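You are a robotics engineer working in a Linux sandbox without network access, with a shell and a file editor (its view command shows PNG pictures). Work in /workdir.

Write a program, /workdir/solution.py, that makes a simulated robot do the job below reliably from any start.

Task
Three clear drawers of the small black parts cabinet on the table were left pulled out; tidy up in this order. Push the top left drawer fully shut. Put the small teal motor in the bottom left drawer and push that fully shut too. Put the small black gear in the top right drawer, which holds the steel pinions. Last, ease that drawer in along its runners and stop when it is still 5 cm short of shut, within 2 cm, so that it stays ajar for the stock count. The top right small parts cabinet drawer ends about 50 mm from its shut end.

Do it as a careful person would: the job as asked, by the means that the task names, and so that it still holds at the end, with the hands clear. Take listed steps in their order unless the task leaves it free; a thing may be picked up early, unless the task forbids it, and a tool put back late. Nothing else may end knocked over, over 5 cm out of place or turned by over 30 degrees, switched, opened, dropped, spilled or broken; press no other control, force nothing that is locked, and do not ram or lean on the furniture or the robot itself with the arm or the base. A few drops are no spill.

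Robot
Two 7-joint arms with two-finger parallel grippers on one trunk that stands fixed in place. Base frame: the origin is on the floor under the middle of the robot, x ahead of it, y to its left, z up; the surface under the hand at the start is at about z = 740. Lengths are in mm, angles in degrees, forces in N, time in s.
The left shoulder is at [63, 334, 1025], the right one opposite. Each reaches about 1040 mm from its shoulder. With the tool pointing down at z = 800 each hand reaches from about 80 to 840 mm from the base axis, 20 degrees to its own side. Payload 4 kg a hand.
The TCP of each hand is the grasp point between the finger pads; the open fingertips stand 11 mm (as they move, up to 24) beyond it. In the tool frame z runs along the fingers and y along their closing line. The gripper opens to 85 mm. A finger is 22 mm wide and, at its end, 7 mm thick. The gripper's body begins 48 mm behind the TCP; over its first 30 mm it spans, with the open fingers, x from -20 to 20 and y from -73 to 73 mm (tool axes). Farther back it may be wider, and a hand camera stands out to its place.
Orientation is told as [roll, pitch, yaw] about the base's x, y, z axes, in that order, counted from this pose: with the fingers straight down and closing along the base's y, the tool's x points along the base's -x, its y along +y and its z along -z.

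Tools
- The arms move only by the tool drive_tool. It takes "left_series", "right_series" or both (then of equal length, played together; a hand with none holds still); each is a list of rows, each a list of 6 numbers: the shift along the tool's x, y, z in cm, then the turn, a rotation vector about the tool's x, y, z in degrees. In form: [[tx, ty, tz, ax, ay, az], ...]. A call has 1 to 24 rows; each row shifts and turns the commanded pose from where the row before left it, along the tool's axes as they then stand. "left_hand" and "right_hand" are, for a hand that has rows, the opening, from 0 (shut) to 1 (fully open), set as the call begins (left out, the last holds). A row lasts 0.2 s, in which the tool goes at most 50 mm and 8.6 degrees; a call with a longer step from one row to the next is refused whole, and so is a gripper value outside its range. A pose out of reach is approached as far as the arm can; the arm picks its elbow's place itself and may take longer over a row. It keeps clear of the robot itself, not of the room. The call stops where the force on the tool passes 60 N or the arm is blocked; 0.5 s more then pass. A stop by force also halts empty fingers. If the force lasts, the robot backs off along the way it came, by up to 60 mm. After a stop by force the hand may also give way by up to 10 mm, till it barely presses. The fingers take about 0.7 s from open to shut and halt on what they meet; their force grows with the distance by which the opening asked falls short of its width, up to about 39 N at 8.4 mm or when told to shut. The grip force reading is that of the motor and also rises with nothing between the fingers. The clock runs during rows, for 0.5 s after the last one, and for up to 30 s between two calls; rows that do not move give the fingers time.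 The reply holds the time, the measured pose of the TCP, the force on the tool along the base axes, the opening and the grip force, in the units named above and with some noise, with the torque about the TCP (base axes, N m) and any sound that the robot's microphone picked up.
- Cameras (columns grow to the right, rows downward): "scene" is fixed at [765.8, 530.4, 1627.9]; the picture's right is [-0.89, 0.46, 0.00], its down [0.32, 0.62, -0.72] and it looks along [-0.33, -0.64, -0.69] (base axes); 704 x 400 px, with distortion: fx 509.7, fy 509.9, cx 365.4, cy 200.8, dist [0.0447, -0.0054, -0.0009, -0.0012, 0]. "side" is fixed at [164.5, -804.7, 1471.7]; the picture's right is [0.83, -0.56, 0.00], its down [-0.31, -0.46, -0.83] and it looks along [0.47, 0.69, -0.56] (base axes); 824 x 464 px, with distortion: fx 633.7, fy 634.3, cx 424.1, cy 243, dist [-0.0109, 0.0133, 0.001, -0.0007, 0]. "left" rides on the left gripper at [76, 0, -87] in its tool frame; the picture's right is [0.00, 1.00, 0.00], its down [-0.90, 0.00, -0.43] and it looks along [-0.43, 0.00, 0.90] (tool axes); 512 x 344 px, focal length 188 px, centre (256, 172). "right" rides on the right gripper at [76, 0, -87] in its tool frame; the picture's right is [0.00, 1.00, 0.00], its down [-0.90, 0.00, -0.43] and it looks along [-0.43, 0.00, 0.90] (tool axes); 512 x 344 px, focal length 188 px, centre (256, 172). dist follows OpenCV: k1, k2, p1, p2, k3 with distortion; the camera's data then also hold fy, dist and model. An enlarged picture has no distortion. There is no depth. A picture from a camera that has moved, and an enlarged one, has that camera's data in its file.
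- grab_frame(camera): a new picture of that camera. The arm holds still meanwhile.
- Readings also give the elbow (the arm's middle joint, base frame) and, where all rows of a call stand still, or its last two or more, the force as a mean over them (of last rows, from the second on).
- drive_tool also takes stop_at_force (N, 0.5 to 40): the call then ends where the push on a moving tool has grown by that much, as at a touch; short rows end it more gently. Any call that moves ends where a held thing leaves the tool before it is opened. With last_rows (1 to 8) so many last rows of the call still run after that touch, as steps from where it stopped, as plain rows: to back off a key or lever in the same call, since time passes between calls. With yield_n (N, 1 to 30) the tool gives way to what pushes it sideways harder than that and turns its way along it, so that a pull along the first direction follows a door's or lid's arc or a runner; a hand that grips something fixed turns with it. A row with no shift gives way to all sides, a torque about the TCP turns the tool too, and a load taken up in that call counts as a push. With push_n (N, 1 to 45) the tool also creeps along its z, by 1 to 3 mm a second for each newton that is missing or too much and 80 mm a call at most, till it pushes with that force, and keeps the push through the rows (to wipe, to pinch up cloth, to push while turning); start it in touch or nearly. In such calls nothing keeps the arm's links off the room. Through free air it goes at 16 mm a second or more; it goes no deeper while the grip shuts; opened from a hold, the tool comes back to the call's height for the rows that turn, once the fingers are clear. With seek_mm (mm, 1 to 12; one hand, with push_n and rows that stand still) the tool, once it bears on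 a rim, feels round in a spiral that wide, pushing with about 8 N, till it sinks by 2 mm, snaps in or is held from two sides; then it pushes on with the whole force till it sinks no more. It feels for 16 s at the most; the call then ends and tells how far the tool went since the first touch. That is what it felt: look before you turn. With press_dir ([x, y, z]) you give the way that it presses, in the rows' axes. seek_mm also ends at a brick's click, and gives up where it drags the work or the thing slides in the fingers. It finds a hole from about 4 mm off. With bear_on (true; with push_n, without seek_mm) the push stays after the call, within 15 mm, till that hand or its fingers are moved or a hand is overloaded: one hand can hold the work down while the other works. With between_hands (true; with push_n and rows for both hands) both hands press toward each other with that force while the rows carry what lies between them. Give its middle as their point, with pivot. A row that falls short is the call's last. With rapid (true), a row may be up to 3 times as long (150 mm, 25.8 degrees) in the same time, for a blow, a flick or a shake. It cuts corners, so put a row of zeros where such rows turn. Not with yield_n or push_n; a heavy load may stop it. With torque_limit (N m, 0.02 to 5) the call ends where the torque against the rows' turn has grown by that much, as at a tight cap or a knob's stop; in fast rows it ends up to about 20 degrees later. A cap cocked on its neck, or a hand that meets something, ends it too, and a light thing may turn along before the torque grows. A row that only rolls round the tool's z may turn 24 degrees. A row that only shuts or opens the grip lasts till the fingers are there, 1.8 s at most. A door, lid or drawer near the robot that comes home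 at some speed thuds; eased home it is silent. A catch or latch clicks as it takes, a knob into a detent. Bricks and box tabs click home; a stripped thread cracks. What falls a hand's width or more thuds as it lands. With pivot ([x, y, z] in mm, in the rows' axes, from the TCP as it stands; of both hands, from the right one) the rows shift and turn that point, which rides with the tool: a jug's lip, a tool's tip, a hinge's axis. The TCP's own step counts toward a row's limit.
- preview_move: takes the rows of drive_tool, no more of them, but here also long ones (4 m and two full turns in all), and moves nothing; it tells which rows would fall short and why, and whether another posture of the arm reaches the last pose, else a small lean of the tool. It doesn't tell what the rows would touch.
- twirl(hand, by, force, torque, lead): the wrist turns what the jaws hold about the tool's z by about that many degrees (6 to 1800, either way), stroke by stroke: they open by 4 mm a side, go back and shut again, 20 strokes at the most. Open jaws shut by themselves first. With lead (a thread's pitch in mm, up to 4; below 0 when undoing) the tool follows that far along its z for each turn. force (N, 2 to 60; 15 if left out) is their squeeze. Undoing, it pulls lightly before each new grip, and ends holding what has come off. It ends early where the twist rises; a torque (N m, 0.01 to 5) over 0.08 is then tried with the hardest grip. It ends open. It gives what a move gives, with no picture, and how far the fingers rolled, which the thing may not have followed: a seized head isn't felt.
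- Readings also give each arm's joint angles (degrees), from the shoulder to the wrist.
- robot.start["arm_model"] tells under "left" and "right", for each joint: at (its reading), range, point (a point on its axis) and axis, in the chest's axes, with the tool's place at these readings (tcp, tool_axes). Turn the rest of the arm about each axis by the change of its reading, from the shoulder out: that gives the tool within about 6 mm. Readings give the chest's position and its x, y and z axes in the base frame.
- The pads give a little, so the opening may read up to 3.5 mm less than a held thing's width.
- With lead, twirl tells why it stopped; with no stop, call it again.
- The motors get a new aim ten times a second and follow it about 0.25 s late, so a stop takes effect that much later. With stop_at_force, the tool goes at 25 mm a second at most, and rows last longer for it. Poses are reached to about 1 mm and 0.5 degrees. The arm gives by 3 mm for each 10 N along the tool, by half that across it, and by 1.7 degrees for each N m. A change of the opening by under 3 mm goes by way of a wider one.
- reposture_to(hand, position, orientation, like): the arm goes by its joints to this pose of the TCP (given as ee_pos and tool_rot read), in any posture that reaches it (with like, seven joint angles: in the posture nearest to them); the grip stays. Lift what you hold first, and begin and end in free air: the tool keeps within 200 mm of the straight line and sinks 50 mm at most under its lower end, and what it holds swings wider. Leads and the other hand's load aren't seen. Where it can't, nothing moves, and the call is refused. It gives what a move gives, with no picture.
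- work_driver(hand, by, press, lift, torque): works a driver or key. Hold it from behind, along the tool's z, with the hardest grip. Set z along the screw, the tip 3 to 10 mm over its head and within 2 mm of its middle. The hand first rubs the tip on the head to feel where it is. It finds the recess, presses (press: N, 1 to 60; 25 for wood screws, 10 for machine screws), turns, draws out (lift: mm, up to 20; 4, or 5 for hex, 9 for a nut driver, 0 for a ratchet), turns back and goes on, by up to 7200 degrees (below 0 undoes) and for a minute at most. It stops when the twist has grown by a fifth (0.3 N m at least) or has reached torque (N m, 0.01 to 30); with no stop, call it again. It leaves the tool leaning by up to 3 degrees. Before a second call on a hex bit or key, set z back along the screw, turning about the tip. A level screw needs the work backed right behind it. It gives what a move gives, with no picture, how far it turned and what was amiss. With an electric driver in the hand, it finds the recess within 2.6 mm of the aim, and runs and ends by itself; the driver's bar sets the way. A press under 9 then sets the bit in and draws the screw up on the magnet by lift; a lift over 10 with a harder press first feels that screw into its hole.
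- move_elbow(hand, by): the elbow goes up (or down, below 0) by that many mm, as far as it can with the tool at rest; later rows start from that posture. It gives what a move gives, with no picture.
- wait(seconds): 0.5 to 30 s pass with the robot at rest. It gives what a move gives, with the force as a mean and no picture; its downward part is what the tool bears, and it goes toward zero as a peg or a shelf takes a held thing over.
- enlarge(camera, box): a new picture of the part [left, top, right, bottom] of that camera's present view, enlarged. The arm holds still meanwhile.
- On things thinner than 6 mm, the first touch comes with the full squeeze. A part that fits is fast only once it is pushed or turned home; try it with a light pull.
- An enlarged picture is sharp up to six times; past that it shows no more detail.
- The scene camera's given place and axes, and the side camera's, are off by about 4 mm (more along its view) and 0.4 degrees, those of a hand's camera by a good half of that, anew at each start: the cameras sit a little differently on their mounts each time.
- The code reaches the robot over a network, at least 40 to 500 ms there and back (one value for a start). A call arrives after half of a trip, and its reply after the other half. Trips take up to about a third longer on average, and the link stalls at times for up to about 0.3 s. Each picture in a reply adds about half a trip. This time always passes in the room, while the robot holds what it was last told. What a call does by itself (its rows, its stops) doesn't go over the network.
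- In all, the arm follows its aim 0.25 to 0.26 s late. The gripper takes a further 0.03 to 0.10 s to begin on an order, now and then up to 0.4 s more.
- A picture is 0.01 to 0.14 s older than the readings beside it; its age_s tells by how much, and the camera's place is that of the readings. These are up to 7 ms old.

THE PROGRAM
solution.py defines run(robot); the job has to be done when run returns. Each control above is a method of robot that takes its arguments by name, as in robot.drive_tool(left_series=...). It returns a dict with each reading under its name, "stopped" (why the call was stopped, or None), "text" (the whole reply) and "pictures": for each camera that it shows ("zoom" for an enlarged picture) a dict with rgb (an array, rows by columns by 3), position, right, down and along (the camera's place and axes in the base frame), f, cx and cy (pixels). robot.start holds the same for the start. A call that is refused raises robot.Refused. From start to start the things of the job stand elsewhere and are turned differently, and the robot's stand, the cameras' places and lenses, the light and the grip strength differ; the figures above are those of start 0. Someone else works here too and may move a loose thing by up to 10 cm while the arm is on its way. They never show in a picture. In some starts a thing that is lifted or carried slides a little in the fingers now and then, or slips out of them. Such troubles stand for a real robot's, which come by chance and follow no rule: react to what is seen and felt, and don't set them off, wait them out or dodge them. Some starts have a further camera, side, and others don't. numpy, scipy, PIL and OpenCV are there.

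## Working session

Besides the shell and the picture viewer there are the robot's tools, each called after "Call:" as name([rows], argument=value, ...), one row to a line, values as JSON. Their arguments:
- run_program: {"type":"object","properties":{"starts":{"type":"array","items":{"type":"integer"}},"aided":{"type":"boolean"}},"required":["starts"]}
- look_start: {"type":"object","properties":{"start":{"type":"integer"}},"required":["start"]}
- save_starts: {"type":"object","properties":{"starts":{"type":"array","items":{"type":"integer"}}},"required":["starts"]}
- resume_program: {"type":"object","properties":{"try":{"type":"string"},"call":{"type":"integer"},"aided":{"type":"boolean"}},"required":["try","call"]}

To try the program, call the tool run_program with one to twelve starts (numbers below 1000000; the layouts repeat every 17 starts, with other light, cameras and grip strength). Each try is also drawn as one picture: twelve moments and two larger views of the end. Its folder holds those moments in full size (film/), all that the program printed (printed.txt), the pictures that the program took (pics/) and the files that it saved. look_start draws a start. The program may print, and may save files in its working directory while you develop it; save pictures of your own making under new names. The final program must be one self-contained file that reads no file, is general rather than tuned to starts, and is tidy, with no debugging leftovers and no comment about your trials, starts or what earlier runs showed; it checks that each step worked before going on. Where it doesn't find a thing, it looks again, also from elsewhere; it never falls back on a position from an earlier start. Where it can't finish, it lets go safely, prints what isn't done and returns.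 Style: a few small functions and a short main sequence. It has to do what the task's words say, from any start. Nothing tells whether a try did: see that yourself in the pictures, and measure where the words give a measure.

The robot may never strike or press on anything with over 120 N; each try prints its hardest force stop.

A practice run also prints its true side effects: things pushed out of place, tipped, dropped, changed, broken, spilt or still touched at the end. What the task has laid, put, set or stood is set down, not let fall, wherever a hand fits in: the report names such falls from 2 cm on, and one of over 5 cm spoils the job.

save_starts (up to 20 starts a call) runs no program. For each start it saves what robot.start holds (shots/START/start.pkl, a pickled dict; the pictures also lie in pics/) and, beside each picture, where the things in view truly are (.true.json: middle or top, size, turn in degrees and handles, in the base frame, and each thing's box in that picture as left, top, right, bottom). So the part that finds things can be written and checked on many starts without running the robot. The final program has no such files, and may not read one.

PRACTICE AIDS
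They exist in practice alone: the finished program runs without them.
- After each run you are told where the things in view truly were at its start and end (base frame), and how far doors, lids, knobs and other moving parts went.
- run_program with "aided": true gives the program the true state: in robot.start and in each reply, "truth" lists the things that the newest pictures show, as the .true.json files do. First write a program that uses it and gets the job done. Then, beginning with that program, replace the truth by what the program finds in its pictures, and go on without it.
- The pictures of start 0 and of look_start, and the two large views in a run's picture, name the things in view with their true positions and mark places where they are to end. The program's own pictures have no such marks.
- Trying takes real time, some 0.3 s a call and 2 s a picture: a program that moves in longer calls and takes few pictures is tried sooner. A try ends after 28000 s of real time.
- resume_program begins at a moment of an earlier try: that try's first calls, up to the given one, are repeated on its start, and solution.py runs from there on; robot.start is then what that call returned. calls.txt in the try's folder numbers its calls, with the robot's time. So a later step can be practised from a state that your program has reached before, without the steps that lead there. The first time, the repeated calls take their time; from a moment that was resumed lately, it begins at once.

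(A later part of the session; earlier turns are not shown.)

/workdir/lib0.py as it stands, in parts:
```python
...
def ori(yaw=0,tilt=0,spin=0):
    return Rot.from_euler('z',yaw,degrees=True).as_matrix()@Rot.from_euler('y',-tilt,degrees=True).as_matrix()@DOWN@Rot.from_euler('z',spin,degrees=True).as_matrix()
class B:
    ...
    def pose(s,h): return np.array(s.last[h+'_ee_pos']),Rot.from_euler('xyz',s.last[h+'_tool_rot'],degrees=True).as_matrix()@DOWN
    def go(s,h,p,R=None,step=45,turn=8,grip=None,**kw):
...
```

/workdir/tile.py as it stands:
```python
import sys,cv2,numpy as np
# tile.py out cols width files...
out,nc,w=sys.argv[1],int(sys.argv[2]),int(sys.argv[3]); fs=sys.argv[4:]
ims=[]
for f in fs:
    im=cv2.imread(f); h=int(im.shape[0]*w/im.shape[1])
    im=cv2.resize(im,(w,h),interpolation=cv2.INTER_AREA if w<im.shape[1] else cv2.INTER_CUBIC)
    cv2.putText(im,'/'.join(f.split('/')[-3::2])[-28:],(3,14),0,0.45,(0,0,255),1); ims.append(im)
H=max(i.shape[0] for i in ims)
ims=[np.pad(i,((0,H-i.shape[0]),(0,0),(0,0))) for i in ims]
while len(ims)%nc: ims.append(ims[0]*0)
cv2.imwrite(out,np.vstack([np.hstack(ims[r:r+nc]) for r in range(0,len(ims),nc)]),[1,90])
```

Call:
run_program(starts=[0], aided=true)

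```text
start 0: the program ran to its end; ended at 31 s after 42 calls; force stops 0; side effects: none; picture: runs/003_start0/film.png
truly, at the start (base frame, mm): top left small parts cabinet drawer middle [820.0, -223.0, 925.0], slid to 80.0 (shut 0.0, open 117.0); spare motor middle [415.0, 153.0, 756.0], turned -9.0 degrees; bottom left small parts cabinet drawer inside top [791.0, -223.0, 752.0], turned -90.0 degrees; bottom left small parts cabinet drawer middle [790.0, -223.0, 770.0], slid to 110.0 (shut 0.0, open 117.0); small spur gear middle [361.0, -146.0, 746.0], turned -40.0 degrees; top right small parts cabinet drawer inside top [791.0, -337.0, 906.0], turned -90.0 degrees; top right small parts cabinet drawer middle [790.0, -337.0, 925.0], slid to 110.0 (shut 0.0, open 117.0); nylon spacer middle [545.0, 90.0, 749.0], turned -90.0 degrees; screw tub middle [580.0, -100.0, 758.0], turned -80.0 degrees; parts scale tare button middle [524.0, -355.0, 759.0], slid to -0.0 (shut 0.0, open 2.0); nylon spacer middle [570.0, 130.0, 749.0], turned -90.0 degrees; bearing bush middle [775.0, -193.0, 910.0], turned -159.0 degrees
truly, at the end (base frame, mm): top left small parts cabinet drawer middle [820.0, -223.0, 925.0], slid to 80.0 (shut 0.0, open 117.0); spare motor middle [415.0, 153.0, 756.0], turned -9.0 degrees; bottom left small parts cabinet drawer inside top [791.0, -223.0, 752.0], turned -90.0 degrees; bottom left small parts cabinet drawer middle [790.0, -223.0, 770.0], slid to 110.0 (shut 0.0, open 117.0); small spur gear middle [361.0, -146.0, 746.0], turned -40.0 degrees; top right small parts cabinet drawer inside top [791.0, -337.0, 906.0], turned -90.0 degrees; top right small parts cabinet drawer middle [790.0, -337.0, 925.0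], slid to 110.0 (shut 0.0, open 117.0); pinion gear middle [748.0, -307.0, 912.0], turned 115.0 degrees; pinion gear middle [778.0, -305.0, 912.0], turned 85.0 degrees; bearing bush middle [774.0, -255.0, 910.0], turned -62.0 degrees; pinion gear middle [805.0, -310.0, 912.0], turned -178.0 degrees; pinion gear middle [743.0, -338.0, 912.0], turned -9.0 degrees; pinion gear middle [777.0, -337.0, 912.0], turned -113.0 degrees; bearing bush middle [808.0, -252.0, 910.0], turned -58.0 degrees; bearing bush middle [776.0, -220.0, 910.0], turned -134.0 degrees; bearing bush middle [803.0, -223.0, 910.0], turned 162.0 degrees
truly, parts that move: top left small parts cabinet drawer slides from 0 (shut) to 117 (open) mm: 80 at the start, 80 to 80 on the way, 80 at the end; bottom left small parts cabinet drawer slides from 0 (shut) to 117 (open) mm: 110 at the start, 110 to 110 on the way, 110 at the end; top right small parts cabinet drawer slides from 0 (shut) to 117 (open) mm: 110 at the start, 110 to 110 on the way, 110 at the end; parts scale tare button slides from 0 (shut) to 2 (open) mm: -0 at the start, -0 to -0 on the way, -0 at the end
left go [ 460.   60. 1100.] -> [ 461.    60.5 1100.3] rot err 0.1 None [-0.3, -0.6, -0.4] 85.2 [36.8, 23.7, 5.2, 66.4, -2.1, 90.2, 58.0] t 3.0
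right go [ 460. -330. 1130.] -> [ 440.7 -323.8 1134.8] rot err 18.1 None [-0.5, -0.3, -0.1] 84.9 [138.4, -94.1, 7.7, 94.4, 60.4, 117.3, 175.5] t 6.1
grip 1.0 85.2 0.1
grip 0.55 47.2 0.1
grip 0.46 39.2 0.0
grip 0.0 0.1 27.8
left go [ 460.   60. 1100.] -> [ 460.2   60.2 1100.3] rot err 0.4 None [0.2, 0.8, 0.4] 38.5 [26.3, 24.0, -12.5, 66.6, 5.0, 89.6, 142.1] t 16.4
left go [ 460.  200. 1150.] -> [ 460.1  200.  1151.2] rot err 0.2 None [1.1, 0.5, -0.7] 38.5 [12.4, 15.3, -7.8, 69.5, 2.1, 95.6, 160.1] t 18.2
right go [ 400. -300. 1130.] -> [ 400.9 -300.2 1130.1] rot err 0.2 None [-0.7, 0.5, -0.1] 84.9 [118.5, -48.0, 37.8, 113.3, 58.5, 100.3, 104.2] t 20.8
right go [ 560. -280. 1000.] -> [ 558.5 -278.2 1000.1] rot err 0.1 None [-0.3, 0.1, -0.6] 84.9 [130.4, -54.8, 76.1, 132.7, 106.5, 75.6, 83.5] t 22.4
right go [ 560. -280.  880.] -> [ 561.4 -280.5  909.7] rot err 2.8 None [-0.8, -0.4, -0.3] 84.9 [145.7, -98.0, 69.1, 145.0, 139.2, 117.3, 95.2] t 25.6
right go [ 560. -280. 1100.] -> [ 559.4 -279.3 1101.5] rot err 0.3 None [0.1, -1.0, -0.2] 84.9 [138.6, -58.5, 57.7, 98.8, 80.2, 101.6, 113.9] t 27.9
right go [ 760. -280. 1120.] -> [ 756.8 -279.2 1117.7] rot err 0.5 None [-1.3, 0.8, 0.2] 84.9 [175.5, -57.3, 98.3, 15.9, 76.1, 104.0, 167.9] t 30.2
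```

```bash
cd /workdir; p=runs/003_start0/pics; ls $p/*.png | tr '\n' ' '; python3 tile.py v/a.jpg 3 640 $(ls $p/*zoom.png | head -6); python3 tile.py v/b.jpg 3 640 $(ls $p/*zoom.png | tail -n +7 | head -15)
```

```text
runs/003_start0/pics/000_left.png runs/003_start0/pics/000_right.png runs/003_start0/pics/000_scene.png runs/003_start0/pics/000_side.png runs/003_start0/pics/005_right.png runs/003_start0/pics/006_zoom.png runs/003_start0/pics/008_right.png runs/003_start0/pics/009_zoom.png runs/003_start0/pics/012_right.png runs/003_start0/pics/013_zoom.png runs/003_start0/pics/015_right.png runs/003_start0/pics/016_zoom.png runs/003_start0/pics/019_right.png runs/003_start0/pics/020_zoom.png runs/003_start0/pics/021_zoom.png runs/003_start0/pics/026_right.png runs/003_start0/pics/027_zoom.png runs/003_start0/pics/028_zoom.png runs/003_start0/pics/029_zoom.png runs/003_start0/pics/030_zoom.png runs/003_start0/pics/031_zoom.png runs/003_start0/pics/033_right.png runs/003_start0/pics/034_zoom.png runs/003_start0/pics/035_zoom.png runs/003_start0/pics/036_zoom.png runs/003_start0/pics/037_zoom.png runs/003_start0/pics/038_zoom.png runs/003_start0/pics/042_right.png runs/003_start0/pics/043_zoom.png runs/003_start0/pics/044_zoom.png runs/003_start0/pics/045_zoom.png runs/003_start0/pics/046_zoom.png runs/003_start0/pics/047_zoom.png 
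```

View /workdir/v/a.jpg

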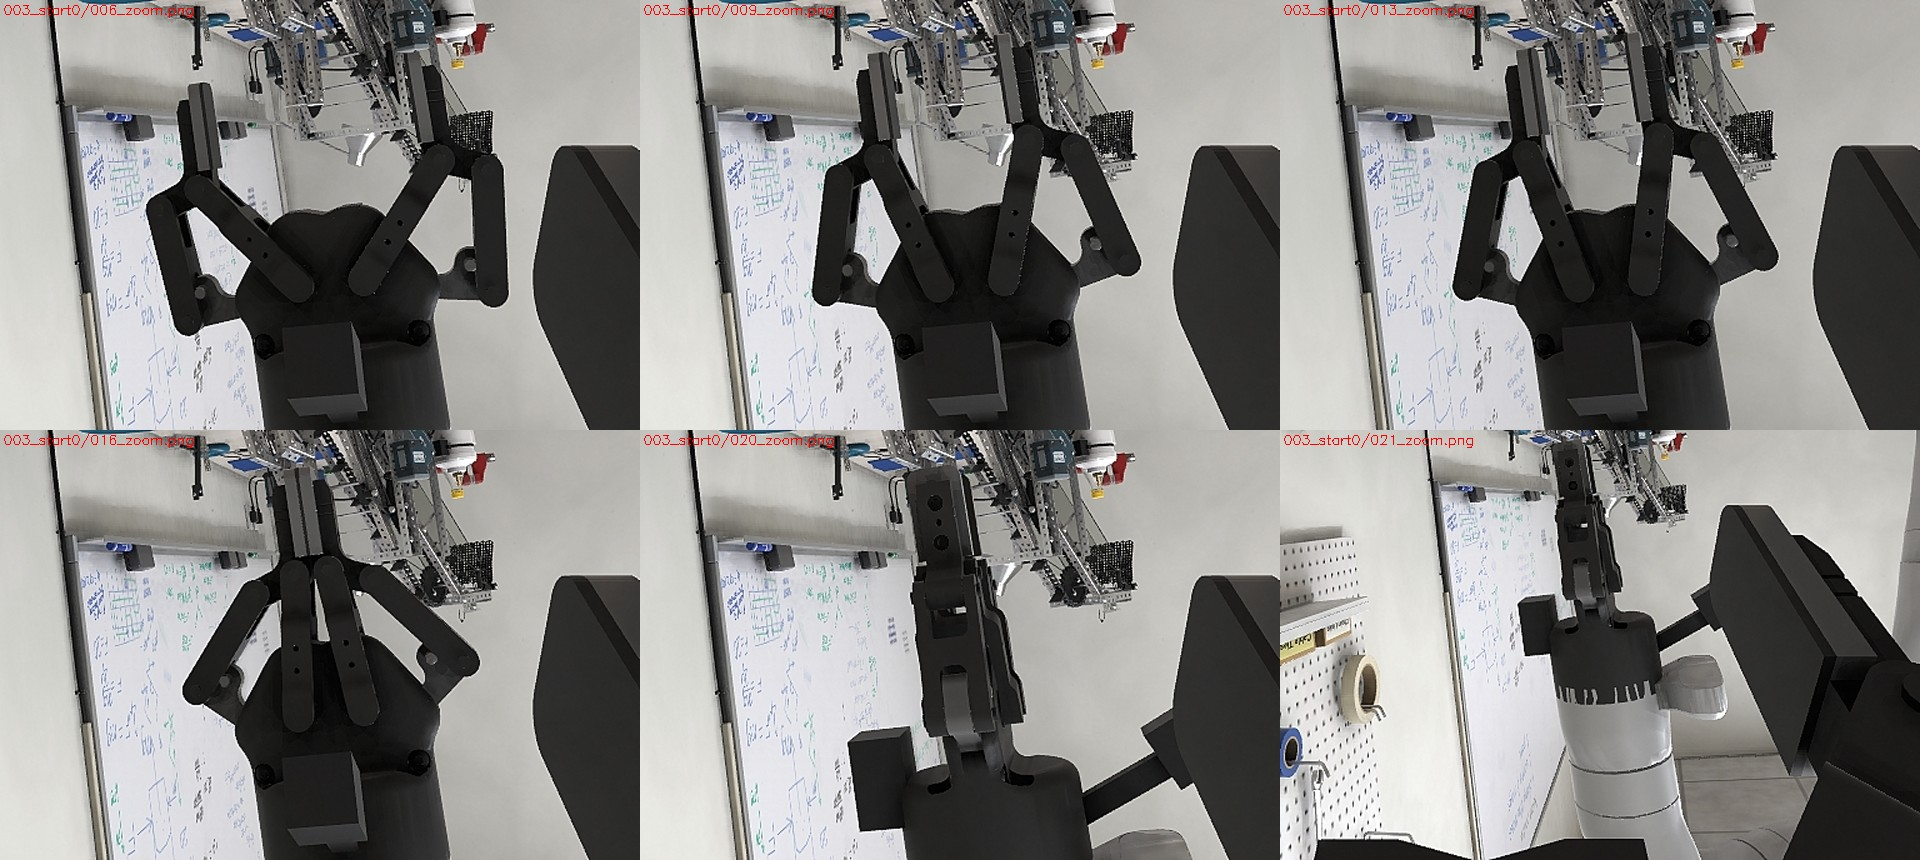

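View /workdir/v/b.jpg

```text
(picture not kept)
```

```bash
cd /workdir; cat > geo.py <<'E'
import json,cv2,numpy as np
def load(f):
    c=json.load(open(f.replace('.png','.json')))
    c={k:(np.array(v,float) if isinstance(v,list) else v) for k,v in c.items()}
    c['rgb']=cv2.imread(f)[:,:,::-1].copy(); return c
def proj(c,P):
    d=np.asarray(P,float)-c['position']; z=d@c['along']; x=d@c['right']/z; y=d@c['down']/z
    if 'dist' in c:
        k1,k2,p1,p2,k3=c['dist']; r=x*x+y*y; g=1+k1*r+k2*r*r+k3*r**3
        x,y=x*g+2*p1*x*y+p2*(r+2*x*x),y*g+p1*(r+2*y*y)+2*p2*x*y
    return np.stack([c['cx']+c['f']*x,c['cy']+c.get('fy',c['f'])*y],-1)
def ray(c,u,v):
    d=c['along']+c['right']*(u-c['cx'])/c['f']+c['down']*(v-c['cy'])/c['f']; return d/np.linalg.norm(d)
def tri(obs):
    A=np.zeros((3,3));b=np.zeros(3)
    for c,(u,v) in obs:
        d=ray(c,u,v);M=np.eye(3)-np.outer(d,d);A+=M;b+=M@c['position']
    P=np.linalg.solve(A,b); return P.round(1),[float(np.linalg.norm(proj(c,P)-uv).round(1)) for c,uv in obs]
def rect(c,o,eu,ev,ur,vr,s=6,grid=10):
    u=np.arange(ur[0],ur[1],1/s);v=np.arange(vr[1],vr[0],-1/s)
    P=np.array(o,float)+u[None,:,None]*np.array(eu)+v[:,None,None]*np.array(ev)
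    m=proj(c,P).astype(np.float32); im=cv2.remap(c['rgb'][:,:,::-1].copy(),m[...,0],m[...,1],cv2.INTER_CUBIC)
    im=(255*(im/255.)**0.7).astype(np.uint8)
    o=im.copy()
    for a in range(int(np.ceil(ur[0]/grid))*grid,int(ur[1]),grid):
        x=int((a-ur[0])*s); cv2.line(o,(x,0),(x,9999),(0,0,255),1)
        if a%(2*grid)==0: cv2.putText(im,str(a),(x+2,12),0,.4,(0,0,255));cv2.putText(o,str(a),(x+2,12),0,.4,(0,0,255))
    for a in range(int(np.ceil(vr[0]/grid))*grid,int(vr[1]),grid):
        y=int((vr[1]-a)*s); cv2.line(o,(0,y),(9999,y),(0,0,255),1); cv2.putText(im,str(a),(2,y-2),0,.4,(0,0,255));cv2.putText(o,str(a),(2,y-2),0,.4,(0,0,255))
    return cv2.addWeighted(im,.75,o,.25,0)
E
cat > t1.py <<'E'
from geo import *
p='runs/003_start0/pics/%03d_zoom.png'
def label(c,seed):
    g=cv2.GaussianBlur(c['rgb'].astype(np.float32).mean(2),(0,0),.6)
    u,v=seed; 
    loc=g[max(0,v-8):v+8,u-40:u+40]; hi=np.percentile(loc,90)
    m=(g>hi*0.85).astype(np.uint8); m=cv2.morphologyEx(m,cv2.MORPH_CLOSE,np.ones((3,3)))
    cs,_=cv2.findContours(m,cv2.RETR_LIST,cv2.CHAIN_APPROX_NONE)
    cs=[k for k in cs if cv2.pointPolygonTest(k,(u,v),False)>=0 and cv2.contourArea(k)>800]
    k=max(cs,key=cv2.contourArea)[:,0].astype(float)
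    return [k[np.argmax(k@d)] for d in ((-1,-2),(1,-2),(1,2),(-1,2))]
s=512/606.7
for name,L in (('pin',[(27,(290,262)),(34,(290,292)),(43,(275,146))]),('bear',[(28,(316,268)),(35,(314,285)),(44,(327,191))]),('spares',[(29,(315,231)),(36,(314,244))]),('stand',[(30,(310,208)),(37,(308,208))])):
    cs=[load(p%i) for i,_ in L]; Q=[label(c,(int(uv[0]*s),int(uv[1]*s))) for c,(_,uv) in zip(cs,L)]
    for k in range(4): print(name,tri([(c,q[k]) for c,q in zip(cs,Q)]))
E
python3 t1.py
```

```text
pin (array([ 719. , -367.4,  948. ]), [0.2, 0.8, 0.9])
pin (array([ 718.9, -306.4,  947.8]), [0.8, 1.1, 1.8])
pin (array([ 719. , -306.2,  961.5]), [0.4, 1.0, 1.1])
pin (array([ 719.2, -367.7,  961.7]), [0.2, 1.4, 1.9])
bear (array([ 742.1, -264. ,  955. ]), [34.7, 60.5, 32.9])
bear (array([ 744.8, -187.2,  949.9]), [20.6, 42.1, 22.4])
bear (array([ 736. , -186.7,  971.3]), [41.4, 84.1, 50.9])
bear (array([ 733.3, -273.6,  974.8]), [68.5, 117.7, 70.0])
spares (array([ 720.4, -253.9,  793. ]), [0.2, 0.3])
spares (array([ 721.1, -192.3,  792.4]), [0.2, 0.2])
spares (array([ 720.2, -192.5,  806.6]), [0.2, 0.2])
spares (array([ 721.5, -254. ,  806.3]), [0.4, 0.5])
stand (array([ 830.7, -367.8,  793.5]), [0.1, 0.0])
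stand (array([ 831.7, -306.6,  792.9]), [0.2, 0.2])
stand (array([ 830.8, -306.5,  806.8]), [0.5, 0.6])
stand (array([ 829.8, -367.6,  807.3]), [0.1, 0.0])
```

```bash
cd /workdir; cat > t2.py <<'E'
from geo import *
p='runs/003_start0/pics/%03d_zoom.png'
a=rect(load(p%27),(719.5,0,0),(0,-1,0),(0,0,1),(270,400),(890,990),6)
b=rect(load(p%29),(720,0,0),(0,-1,0),(0,0,1),(160,290),(730,830),6)
c=rect(load(p%31),(831,0,0),(0,-1,0),(0,0,1),(150,410),(730,1000),3)
d=rect(load(p%47),(0,0,970),(0,-1,0),(1,0,0),(150,410),(690,960),3)
cv2.imwrite('v/a.jpg',np.vstack([np.hstack([a,b]),np.hstack([c,d])]))
# hand
import re
R=lambda i,o,eu:rect(load(p%i),o,eu,(0,0,-1),(-110,110),(-190,40),3.5)
cv2.imwrite('v/b.jpg',np.hstack([R(13,(461,60.5-13,1100.3),(1,0,0)),R(21,(460.2,60.2-10,1100.3),(-1,0,0))]))
E
python3 t2.py
```

```text
(no output)
```

View /workdir/v/a.jpg

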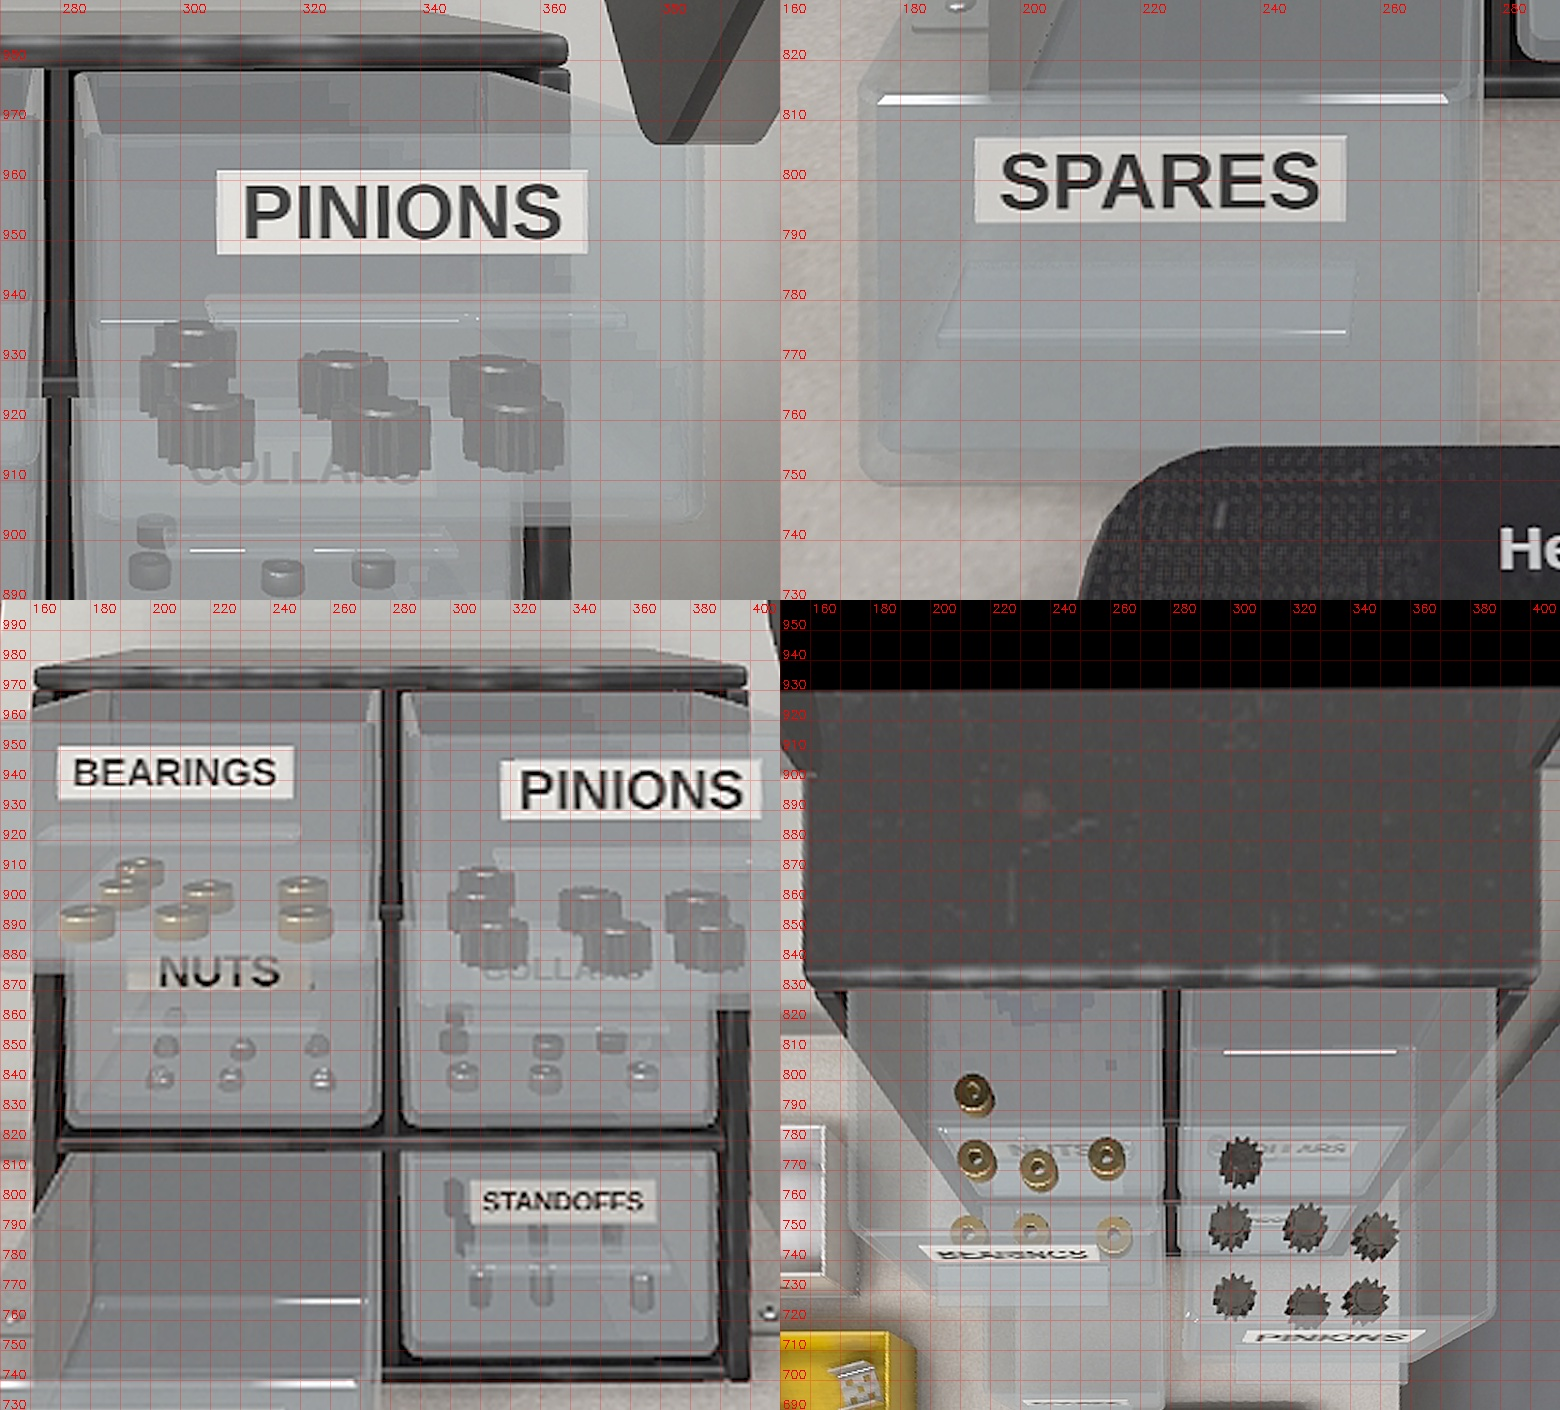

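View /workdir/v/b.jpg

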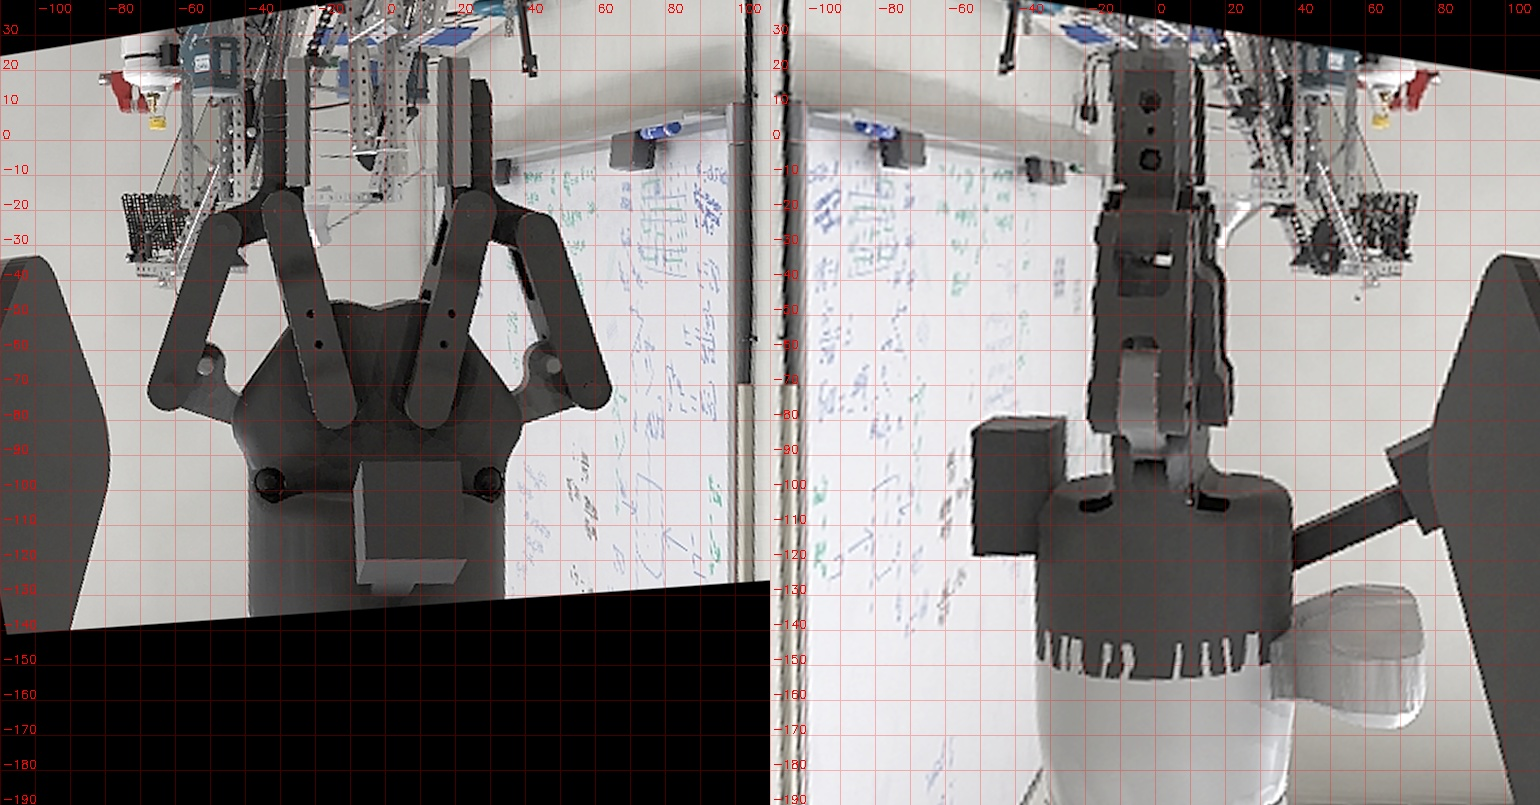

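```bash
cd /workdir; python3 -c "
import pickle
for s in range(17):
    d=pickle.load(open(f'shots/{s}/start.pkl','rb')); print(s,d['left_joint angles'],d['right_joint angles'])
"
cat lib0.py > solution.py; cat >> solution.py <<'E'
def run(robot):
    b=B(robot); h='right'
    b.go('left',[400,300,1150],ori(0,0,0))
    R=ori(0,45)
    tip=R@np.array([-11,0,24.])
    b.go(h,np.array([600,-223,1050])-tip,R,grip=0.)
    b.go(h,np.array([730,-223,961])-tip,R)
    for x in (745,755,775,800,820):
        b.go(h,np.array([x,-223,961])-tip,R,step=8)
    b.go(h,np.array([836,-223,961])-tip,R,step=1.5,stop_at_force=6)
    b.go(h,np.array([780,-223,961])-tip,R,step=30)
    b.go(h,np.array([700,-215,900]),ori(0,20),grip=0.47)
    for tilt in (15,30):
      R=ori(0,tilt)
      tip=R@np.array([0,0,23.])
      for dy in (0,4,8,12):
        b.go(h,np.array([780,-223+dy,830])-tip,R)
        b.go(h,np.array([780,-223+dy,830])-tip,R)
        b.go(h,np.array([780,-223+dy,808])-tip,R,step=4,stop_at_force=3)
        if not b.last['stopped']: b.go(h,np.array([780,-223+dy,762])-tip,R,step=2,stop_at_force=3)
        p,Q=b.pose(h); print('   TIP',tilt,dy,(p+Q@[0,0,23]).round(1), b.last[h+'_torque'])
        b.go(h,p+[0,0,40],R)
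    b.go(h,[600,-223,950],ori(0,20))
    b.go(h,[450,-300,1150],ori(0,0))
    q=b.last['right_joint angles']
    try:
        b.last=robot.reposture_to(hand=h,position=[450,-300,1150],orientation=[0,0,0],like=[-10,10,0,80,0,90,170]); print(b.last['text'])
    except robot.Refused as e: print('refused',e)
E
```

```text
0 [34.5, 30.9, -10.8, 44.6, 5.7, 105.0, 137.6] [107.2, -26.9, 63.6, 90.0, 24.4, 101.6, 138.8]
1 [10.8, 5.1, -24.6, 80.9, 2.1, 94.4, 144.9] [30.3, 4.0, -1.0, 69.5, 0.1, 106.6, 148.7]
2 [37.0, 9.1, 0.1, 75.8, 0.0, 95.1, 143.1] [128.0, -17.9, 89.1, 77.5, 18.3, 102.1, 145.0]
3 [16.8, 7.2, -21.0, 78.6, 2.6, 94.7, 142.6] [40.0, -1.2, 11.9, 77.9, 0.2, 103.2, 152.0]
4 [33.5, 6.7, -0.8, 70.7, 0.1, 102.6, 145.7] [88.3, -8.6, 52.1, 76.7, 7.2, 108.5, 145.7]
5 [74.6, -6.7, 59.8, 80.2, 5.9, 103.2, 166.4] [38.6, 11.7, -0.6, 72.5, 0.1, 95.8, 140.8]
6 [34.7, 11.4, -5.3, 72.9, 1.1, 95.7, 140.2] [30.6, 0.5, 2.3, 72.7, 0.0, 106.8, 151.7]
7 [34.4, 10.8, -3.9, 65.3, 0.8, 104.0, 141.9] [29.9, 4.7, -2.2, 69.1, 0.2, 106.2, 147.9]
8 [50.8, 23.1, 9.8, 44.6, -4.1, 112.4, 136.6] [-94.1, -20.4, -53.0, 79.8, -17.5, 111.9, -143.8]
9 [49.9, 27.9, -3.8, 48.9, 1.8, 103.1, 127.2] [-122.1, -17.0, -83.7, 83.2, -17.1, 98.2, -143.9]
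10 [9.7, 4.8, -25.4, 81.2, 2.1, 94.4, 145.2] [-3.3, 12.7, -33.3, 73.4, 7.0, 95.8, 151.4]
11 [27.0, 3.5, -4.0, 68.6, 0.3, 107.9, 149.2] [28.3, 5.3, -6.0, 80.2, 0.6, 94.5, 145.7]
12 [29.4, 1.2, -0.5, 79.5, 0.0, 99.4, 150.1] [30.2, 5.0, -2.2, 68.7, 0.2, 106.3, 147.7]
13 [30.8, 29.8, -15.1, 41.1, 7.9, 109.8, 138.7] [84.7, -10.7, 47.4, 79.9, 8.2, 107.2, 144.7]
14 [62.7, 19.5, 96.1, 82.1, -19.7, 99.3, -149.6] [35.2, 30.1, -8.2, 45.5, 4.2, 104.5, 138.8]
15 [38.0, 14.3, -4.4, 69.2, 1.1, 96.5, 137.9] [110.8, -30.3, 59.2, 85.0, 27.3, 109.4, 134.3]
16 [37.5, 13.4, -3.9, 70.4, 0.9, 96.2, 138.7] [105.0, -20.0, 67.5, 79.2, 19.4, 107.7, 147.4]
```

Call:
run_program(starts=[0], aided=true)

```text
start 0: the program ran to its end; ended at 96 s after 54 calls; force stops 0; side effects: none; picture: runs/004_start0/film.png
truly, at the start (base frame, mm): top left small parts cabinet drawer middle [820.0, -223.0, 925.0], slid to 80.0 (shut 0.0, open 117.0); spare motor middle [415.0, 153.0, 756.0], turned -9.0 degrees; bottom left small parts cabinet drawer inside top [791.0, -223.0, 752.0], turned -90.0 degrees; bottom left small parts cabinet drawer middle [790.0, -223.0, 770.0], slid to 110.0 (shut 0.0, open 117.0); small spur gear middle [361.0, -146.0, 746.0], turned -40.0 degrees; top right small parts cabinet drawer inside top [791.0, -337.0, 906.0], turned -90.0 degrees; top right small parts cabinet drawer middle [790.0, -337.0, 925.0], slid to 110.0 (shut 0.0, open 117.0); nylon spacer middle [545.0, 90.0, 749.0], turned -90.0 degrees; screw tub middle [580.0, -100.0, 758.0], turned -80.0 degrees; parts scale tare button middle [524.0, -355.0, 759.0], slid to -0.0 (shut 0.0, open 2.0); nylon spacer middle [570.0, 130.0, 749.0], turned -90.0 degrees; bearing bush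 middle [775.0, -193.0, 910.0], turned -159.0 degrees
truly, at the end (base frame, mm): top left small parts cabinet drawer middle [900.0, -223.0, 925.0], slid to -0.0 (shut 0.0, open 117.0); spare motor middle [415.0, 153.0, 756.0], turned -9.0 degrees; bottom left small parts cabinet drawer inside top [793.0, -223.0, 752.0], turned -90.0 degrees; bottom left small parts cabinet drawer middle [791.0, -223.0, 770.0], slid to 108.6 (shut 0.0, open 117.0); small spur gear middle [361.0, -146.0, 746.0], turned -40.0 degrees; top right small parts cabinet drawer inside top [843.0, -337.0, 906.0], turned -90.0 degrees; top right small parts cabinet drawer middle [841.0, -337.0, 925.0], slid to 58.7 (shut 0.0, open 117.0); parts scale tare button middle [524.0, -355.0, 759.0], slid to -0.0 (shut 0.0, open 2.0); pinion gear middle [785.0, -338.0, 912.0], turned -9.0 degrees; pinion gear middle [788.0, -307.0, 912.0], turned 114.0 degrees; pinion gear middle [786.0, -363.0, 912.0], turned 83.0 degrees; parts scale middle [610.0, -300.0, 749.0], turned -90.0 degrees; large spur gear middle [570.0, 300.0, 746.0], turned -50.0 degrees; pinion gear middle [819.0, -305.0, 912.0], turned 85.0 degrees; pinion gear middle [818.0, -337.0, 912.0], turned -113.0 degrees; pinion gear middle [814.0, -367.0, 912.0], turned -37.0 degrees
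truly, parts that move: top left small parts cabinet drawer slides from 0 (shut) to 117 (open) mm: 80 at the start, -0 to 80 on the way, -0 at the end; bottom left small parts cabinet drawer slides from 0 (shut) to 117 (open) mm: 110 at the start, 108.1 to 110 on the way, 108.6 at the end; top right small parts cabinet drawer slides from 0 (shut) to 117 (open) mm: 110 at the start, 58.7 to 110 on the way, 58.7 at the end; parts scale tare button slides from 0 (shut) to 2 (open) mm: -0 at the start, -0 to -0 on the way, -0 at the end; middle left small parts cabinet drawer slides from 0 (shut) to 117 (open) mm: 0 at the start, 0 to 0 on the way, 0 at the end
 -62.2, 125.4, 80.8, 82.4, 46.4, 117.1] t 71.8
right go [ 768.5 -215.   781.9] -> [ 768.3 -215.6  801. ] rot err 0.4 stopped in row 16 (right hand): the force on the tool changed by as much as was asked; the commanded pose now lies on the row's line, as far along as the tool got [-1.2, -0.3, 0.8] 39.9 [163.9, -63.8, 128.0, 81.0, 84.4, 44.4, 114.9] t 75.5
   TIP 30 8 [ 779.7 -215.6  781. ] [0.04, 0.01, 0.0]
right go [ 768.3 -215.6  841. ] -> [ 768.3 -215.3  840.4] rot err 0.4 None [-0.1, 0.2, -0.1] 39.9 [163.0, -60.9, 125.0, 80.4, 81.2, 47.5, 117.6] t 77.0
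right go [ 768.5 -211.   849.9] -> [ 768.5 -211.2  850.1] rot err 0.2 None [-1.0, 0.4, -0.4] 39.9 [163.0, -60.5, 124.1, 79.9, 80.2, 48.4, 119.0] t 78.6
right go [ 768.5 -211.   849.9] -> [ 768.6 -211.2  850.2] rot err 0.2 None [-0.2, -0.2, 0.3] 39.9 [163.0, -60.5, 124.1, 79.9, 80.2, 48.4, 119.0] t 79.3
right go [ 768.5 -211.   827.9] -> [ 767.9 -211.2  827.3] rot err 0.3 None [0.2, 0.4, 0.3] 39.9 [163.6, -62.1, 125.6, 80.7, 82.9, 46.9, 115.9] t 81.1
right go [ 768.5 -211.   781.9] -> [ 768.  -211.2  802.3] rot err 0.5 stopped in row 16 (right hand): the force on the tool changed by as much as was asked; the commanded pose now lies on the row's line, as far along as the tool got [-0.9, -0.1, 1.5] 39.9 [164.1, -63.8, 127.6, 81.4, 85.6, 44.6, 113.0] t 84.8
   TIP 30 12 [ 779.6 -211.2  782.4] [0.01, 0.02, 0.01]
right go [ 768.  -211.2  842.3] -> [ 767.6 -211.2  843.2] rot err 0.6 None [-0.2, -0.4, 0.1] 39.9 [162.8, -61.3, 123.7, 79.9, 80.8, 48.5, 119.1] t 85.8
right go [ 600. -223.  950.] -> [ 601.1 -222.2  949.3] rot err 0.5 None [0.0, -0.3, -0.7] 39.9 [149.9, -42.8, 109.0, 98.3, 61.4, 59.2, 120.6] t 87.4
right go [ 450. -300. 1150.] -> [ 450.5 -300.2 1151.9] rot err 0.2 None [0.0, -0.3, 0.7] 39.9 [130.5, -30.4, 88.6, 76.4, 31.0, 102.5, 145.1] t 89.2
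time_s: 95.8
left_ee_pos: [399.6, 299.6, 1149.4]
left_tool_rot: [0.0, 0.0, 0.0]
left_ft_force: [-0.7, -0.2, -0.3]
left_torque: [-0.03, 0.02, 0.01]
left_finger_gap: 85.2
left_gripper_force: 0.1
left_joint angles: [1.4, 3.8, -3.9, 83.6, 0.3, 92.6, 174.8]
left_elbow: [88.3, 335.4, 1444.3]
right_ee_pos: [450.3, -300.5, 1149.8]
right_tool_rot: [0.0, -0.2, 0.2]
right_ft_force: [-0.6, 0.2, 0.2]
right_torque: [0.0, 0.01, 0.03]
right_finger_gap: 39.9
right_gripper_force: 0.1
right_joint angles: [0.6, 10.6, -4.5, 75.6, 0.9, 93.6, 175.2]
right_elbow: [138.4, -336.3, 1440.2]
chest position: [-0.1, 0.0, 1024.7]
chest axes: [[1.0, 0.0, 0.0], [0.0, 1.0, 0.0], [0.0, 0.0, 1.0]]
```

```bash
cd /workdir; sed -e 's/stopped in row \([0-9]*\).*tool got/STOP\1/' runs/004_start0/printed.txt | head -14 | cut -c1-200; grep TIP runs/004_start0/printed.txt
```

```text
left go [ 400.  300. 1150.] -> [ 399.6  299.6 1149.4] rot err 0.1 None [0.4, 0.0, -0.2] 85.2 [1.3, 3.8, -3.8, 83.7, 0.1, 92.6, 174.9] t 2.1
right go [ 575.3 -223.  1059.2] -> [ 576.5 -222.  1059.2] rot err 0.4 None [0.3, 0.1, 0.2] 0.0 [135.5, -15.4, 105.7, 116.5, 69.1, 33.5, 104.7] t 4.2
right go [ 705.3 -223.   970.2] -> [ 705.3 -223.5  970.2] rot err 0.2 None [0.6, 1.1, 0.7] 0.0 [156.5, -38.8, 125.9, 103.5, 94.1, 37.0, 93.0] t 5.5
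right go [ 720.3 -223.   970.2] -> [ 719.6 -223.2  970.4] rot err 0.2 None [0.2, -0.3, 0.1] 0.0 [157.0, -40.5, 125.8, 100.8, 93.2, 37.6, 95.5] t 6.5
right go [ 730.3 -223.   970.2] -> [ 729.6 -223.4  970.3] rot err 0.5 None [-0.5, 0.3, -0.4] 0.0 [157.9, -41.6, 125.9, 98.6, 92.1, 38.9, 97.4] t 7.5
right go [ 750.3 -223.   970.2] -> [ 750.5 -223.5  970. ] rot err 0.2 None [-0.6, -0.2, -0.8] 0.0 [158.0, -44.1, 125.5, 94.8, 91.2, 38.9, 101.1] t 8.7
right go [ 775.3 -223.   970.2] -> [ 775.5 -222.8  970.8] rot err 0.4 None [0.5, -0.5, 0.2] 0.0 [159.8, -46.6, 126.1, 89.0, 88.3, 40.0, 106.8] t 10.0
right go [ 795.3 -223.   970.2] -> [ 795.2 -222.8  969.9] rot err 0.2 None [-0.1, -0.5, -0.1] 0.0 [160.3, -49.0, 125.6, 85.1, 87.5, 40.4, 109.8] t 11.2
right go [ 811.3 -223.   970.2] -> [ 806.4 -223.   970.8] rot err 0.2 STOP11 [-0.4, -0.3, 0.2] 0.0 [160.7, -50.3, 125.2, 82.6, 86.9, 41.0, 112.0] t 14.0
right go [ 755.3 -223.   970.2] -> [ 755.1 -223.7  970.5] rot err 0.5 None [-0.1, 0.5, -0.4] 0.0 [158.1, -44.8, 125.1, 94.2, 92.2, 39.5, 101.0] t 15.0
right go [ 700. -215.  900.] -> [ 700.1 -214.4  899.6] rot err 0.3 None [-0.3, -0.4, -0.1] 39.9 [160.3, -54.0, 118.9, 80.4, 64.0, 59.9, 128.6] t 16.5
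right go [ 774.  -223.   852.2] -> [ 773.6 -222.8  851.9] rot err 0.7 None [-0.8, -0.1, 0.0] 39.9 [167.5, -67.3, 119.2, 54.8, 62.8, 69.9, 144.2] t 17.5
right go [ 774.  -223.   852.2] -> [ 773.3 -223.7  852.3] rot err 0.3 None [0.9, 0.3, -0.8] 39.9 [166.8, -66.8, 119.2, 56.7, 63.4, 68.4, 143.0] t 18.3
right go [ 774.  -223.   830.2] -> [ 774.8 -222.1  830.1] rot err 0.4 None [-1.4, 0.4, 0.8] 39.9 [167.5, -68.1, 121.2, 56.8, 63.4, 66.5, 143.1] t 20.1
   TIP 15 0 [ 781.7 -222.8  771.8] [0.06, -0.03, 0.01]
   TIP 15 4 [ 780.9 -220.1  773. ] [0.05, 0.02, 0.04]
   TIP 15 8 [ 781.3 -216.   774.3] [0.06, 0.0, 0.01]
   TIP 15 12 [ 781.1 -211.6  776.7] [0.03, 0.03, 0.05]
   TIP 30 0 [ 779.8 -223.3  779.2] [-0.01, 0.04, 0.01]
   TIP 30 4 [ 779.5 -219.1  780.9] [0.04, 0.02, -0.01]
   TIP 30 8 [ 779.7 -215.6  781. ] [0.04, 0.01, 0.0]
   TIP 30 12 [ 779.6 -211.2  782.4] [0.01, 0.02, 0.01]
```

View /workdir/runs/004_start0/film.png

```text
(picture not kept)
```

```bash
cd /workdir; cat > opt.py <<'E'
import numpy as np
from lib0 import *
from scipy.optimize import differential_evolution
def hand_pts(w):
    # relative to tip centre, tool axes
    P=[];h=w/2
    def seg(a,b,xs,n=12):
        for t in np.linspace(0,1,n):
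            y,z=np.array(a)*(1-t)+np.array(b)*t
            for x in xs:
                for s in (1,-1): P.append((x,s*y,z))
    seg((h,0),(h+7,0),(-11,0,11),2); seg((h+7,0),(h+7,-37),(-11,11)); seg((h+13,-6),(h+13,-37),(-7.5,7.5))
    seg((h+13,-38),(h+22,-43),(-7.5,0,7.5),6)
    for a in np.radians(np.arange(-30,75,15)): seg((h+25.5+6*np.sin(a),-50.5+6*np.cos(a)),(h+25.5+6*np.sin(a),-50.5+6*np.cos(a)),(-12.5,0,12.5),1)
    seg((h+31.3,-49),(66,-93),(-13.5,0,13.5),24); seg((66,-95),(62,-102),(-13.5,13.5),3)
    seg((h+8,-38),(15,-100),(-19,19),12)
    for a in np.radians(np.arange(0,360,30)):
        for z in (-120,-150,-180): P.append((40*np.cos(a),40*np.sin(a),z))
    for x in (-54,): seg((18,-105),(18,-141),(x,),4)
    for x,z in ((66,-113),(88,-101),(100,-125),(76,-136),(55,-135)): seg((14,z),(14,z),(x,),1)
    return np.array(P)
def lowest(P,R,gx,gy,m=1.5,top=True):
    # drawer frame: x=0 cabinet front, y=0 drawer middle, z=0 floor; tip at (gx,gy,?)
    Q=P@R.T+[gx,gy,0]
    x,y,z=Q.T
    H=np.zeros(len(Q))
    inside=(x>-107.5+m)&(abs(y)<50-m)
    H[~inside]=62
    H[(x<-126)]=-200
    H[(x>-m)]=72
    H[inside&(x<-42)]=13
    return (H-z).max()
if __name__=='__main__':
  P=hand_pts(39.5)
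  for t,dy in ((15,0),(15,12),(30,0),(30,12)): print(t,dy,752+lowest(P,ori(0,t),-50,dy,0))
  pin=np.array([(-25,27),(-52,32),(-53,0),(-57,-29)])
  for name,S in (('far182',(63-930,-197,119)),('far297',(63-930,-297,119)),('far+200',(63-930,203,119)),('880',(63-880,-147,119)),('830',(63-830,3,119)),('780',(63-780,-147,119))):
    for free in (0,1,2):
      def f(v,show=False):
        az,t,sp,gx,gy=v
        if free==0: az=sp=0
        if free==1: sp=0
        R=ori(az,t,sp)
        # gear centre just above the pad's lowest corner
        dn=np.array([0,0,-1.]); c=R@[10*np.sign(R[2,0]*-1),0,0]
        tx,ty=gx-c[0],gy-c[1]
        z=lowest(P,R,tx,ty)
        fall=z+c[2]-4
        W=np.array([tx,ty,z])-332.5*R[:,2]
        pen=max(0,np.linalg.norm(W-S)-725)+max(0,33-np.linalg.norm(pin-[gx,gy],axis=1).min())*3+max(0,abs(gy)-26)*3
        if show: print(name,free,np.round([az,t,sp,gx,gy]),'fall %.1f pen %.1f incl %.0f'%(fall,pen,np.degrees(np.arcsin(R[2,1]))))
        return fall+pen
      r=differential_evolution(f,[(-70,70),(0,60),(-90,90),(-25,15),(-28,10)],seed=1,maxiter=120,popsize=25,polish=False,tol=1e-4); f(r.x,True)
E
time python3 opt.py
```

```text
15 0 771.3537613150507
15 12 776.3381839604172
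30 0 779.1137933202392
30 12 782.242958444838
far182 0 [  0.  33.   0. -22. -10.] fall 21.9 pen 0.0 incl 0
far182 1 [  4.  32.   0. -21.  -9.] fall 21.8 pen 0.0 incl 0
far182 2 [-12.  34. -32. -25. -19.] fall 10.2 pen 0.0 incl -17
far297 0 [  0.  39.   0. -22. -12.] fall 25.0 pen 0.0 incl 0
far297 1 [  7.  38.   0. -21. -10.] fall 24.3 pen 0.0 incl 0
far297 2 [ -6.  40. -32. -25. -19.] fall 10.7 pen 0.0 incl -20
far+200 0 [  0.  34.   0. -20.  -6.] fall 22.6 pen 0.0 incl 0
far+200 1 [ -9.  33.   0. -23. -14.] fall 22.1 pen 0.0 incl 0
far+200 2 [-14.  32. -32. -25. -19.] fall 10.1 pen 0.0 incl -16
880 0 [  0.  22.   0. -21.  -9.] fall 17.8 pen 0.0 incl 0
880 1 [  0.  22.   0. -21.  -8.] fall 17.8 pen 0.0 incl 0
880 2 [-20.  24. -30. -24. -16.] fall 9.2 pen 0.0 incl -12
830 0 [  0.  16.   0. -22. -10.] fall 17.0 pen 0.0 incl 0
830 1 [ -0.  16.   0. -22. -10.] fall 17.0 pen 0.0 incl 0
830 2 [-40.  16. -46. -25. -17.] fall 7.9 pen 0.0 incl -11
780 0 [  0.  16.   0. -22. -10.] fall 17.0 pen 0.0 incl 0
780 1 [ -0.  16.   0. -22. -10.] fall 17.0 pen 0.0 incl 0
780 2 [-39.  16. -46. -25. -17.] fall 7.9 pen 0.0 incl -11
real	0m15.149s
user	0m15.188s
sys	0m0.064s
```

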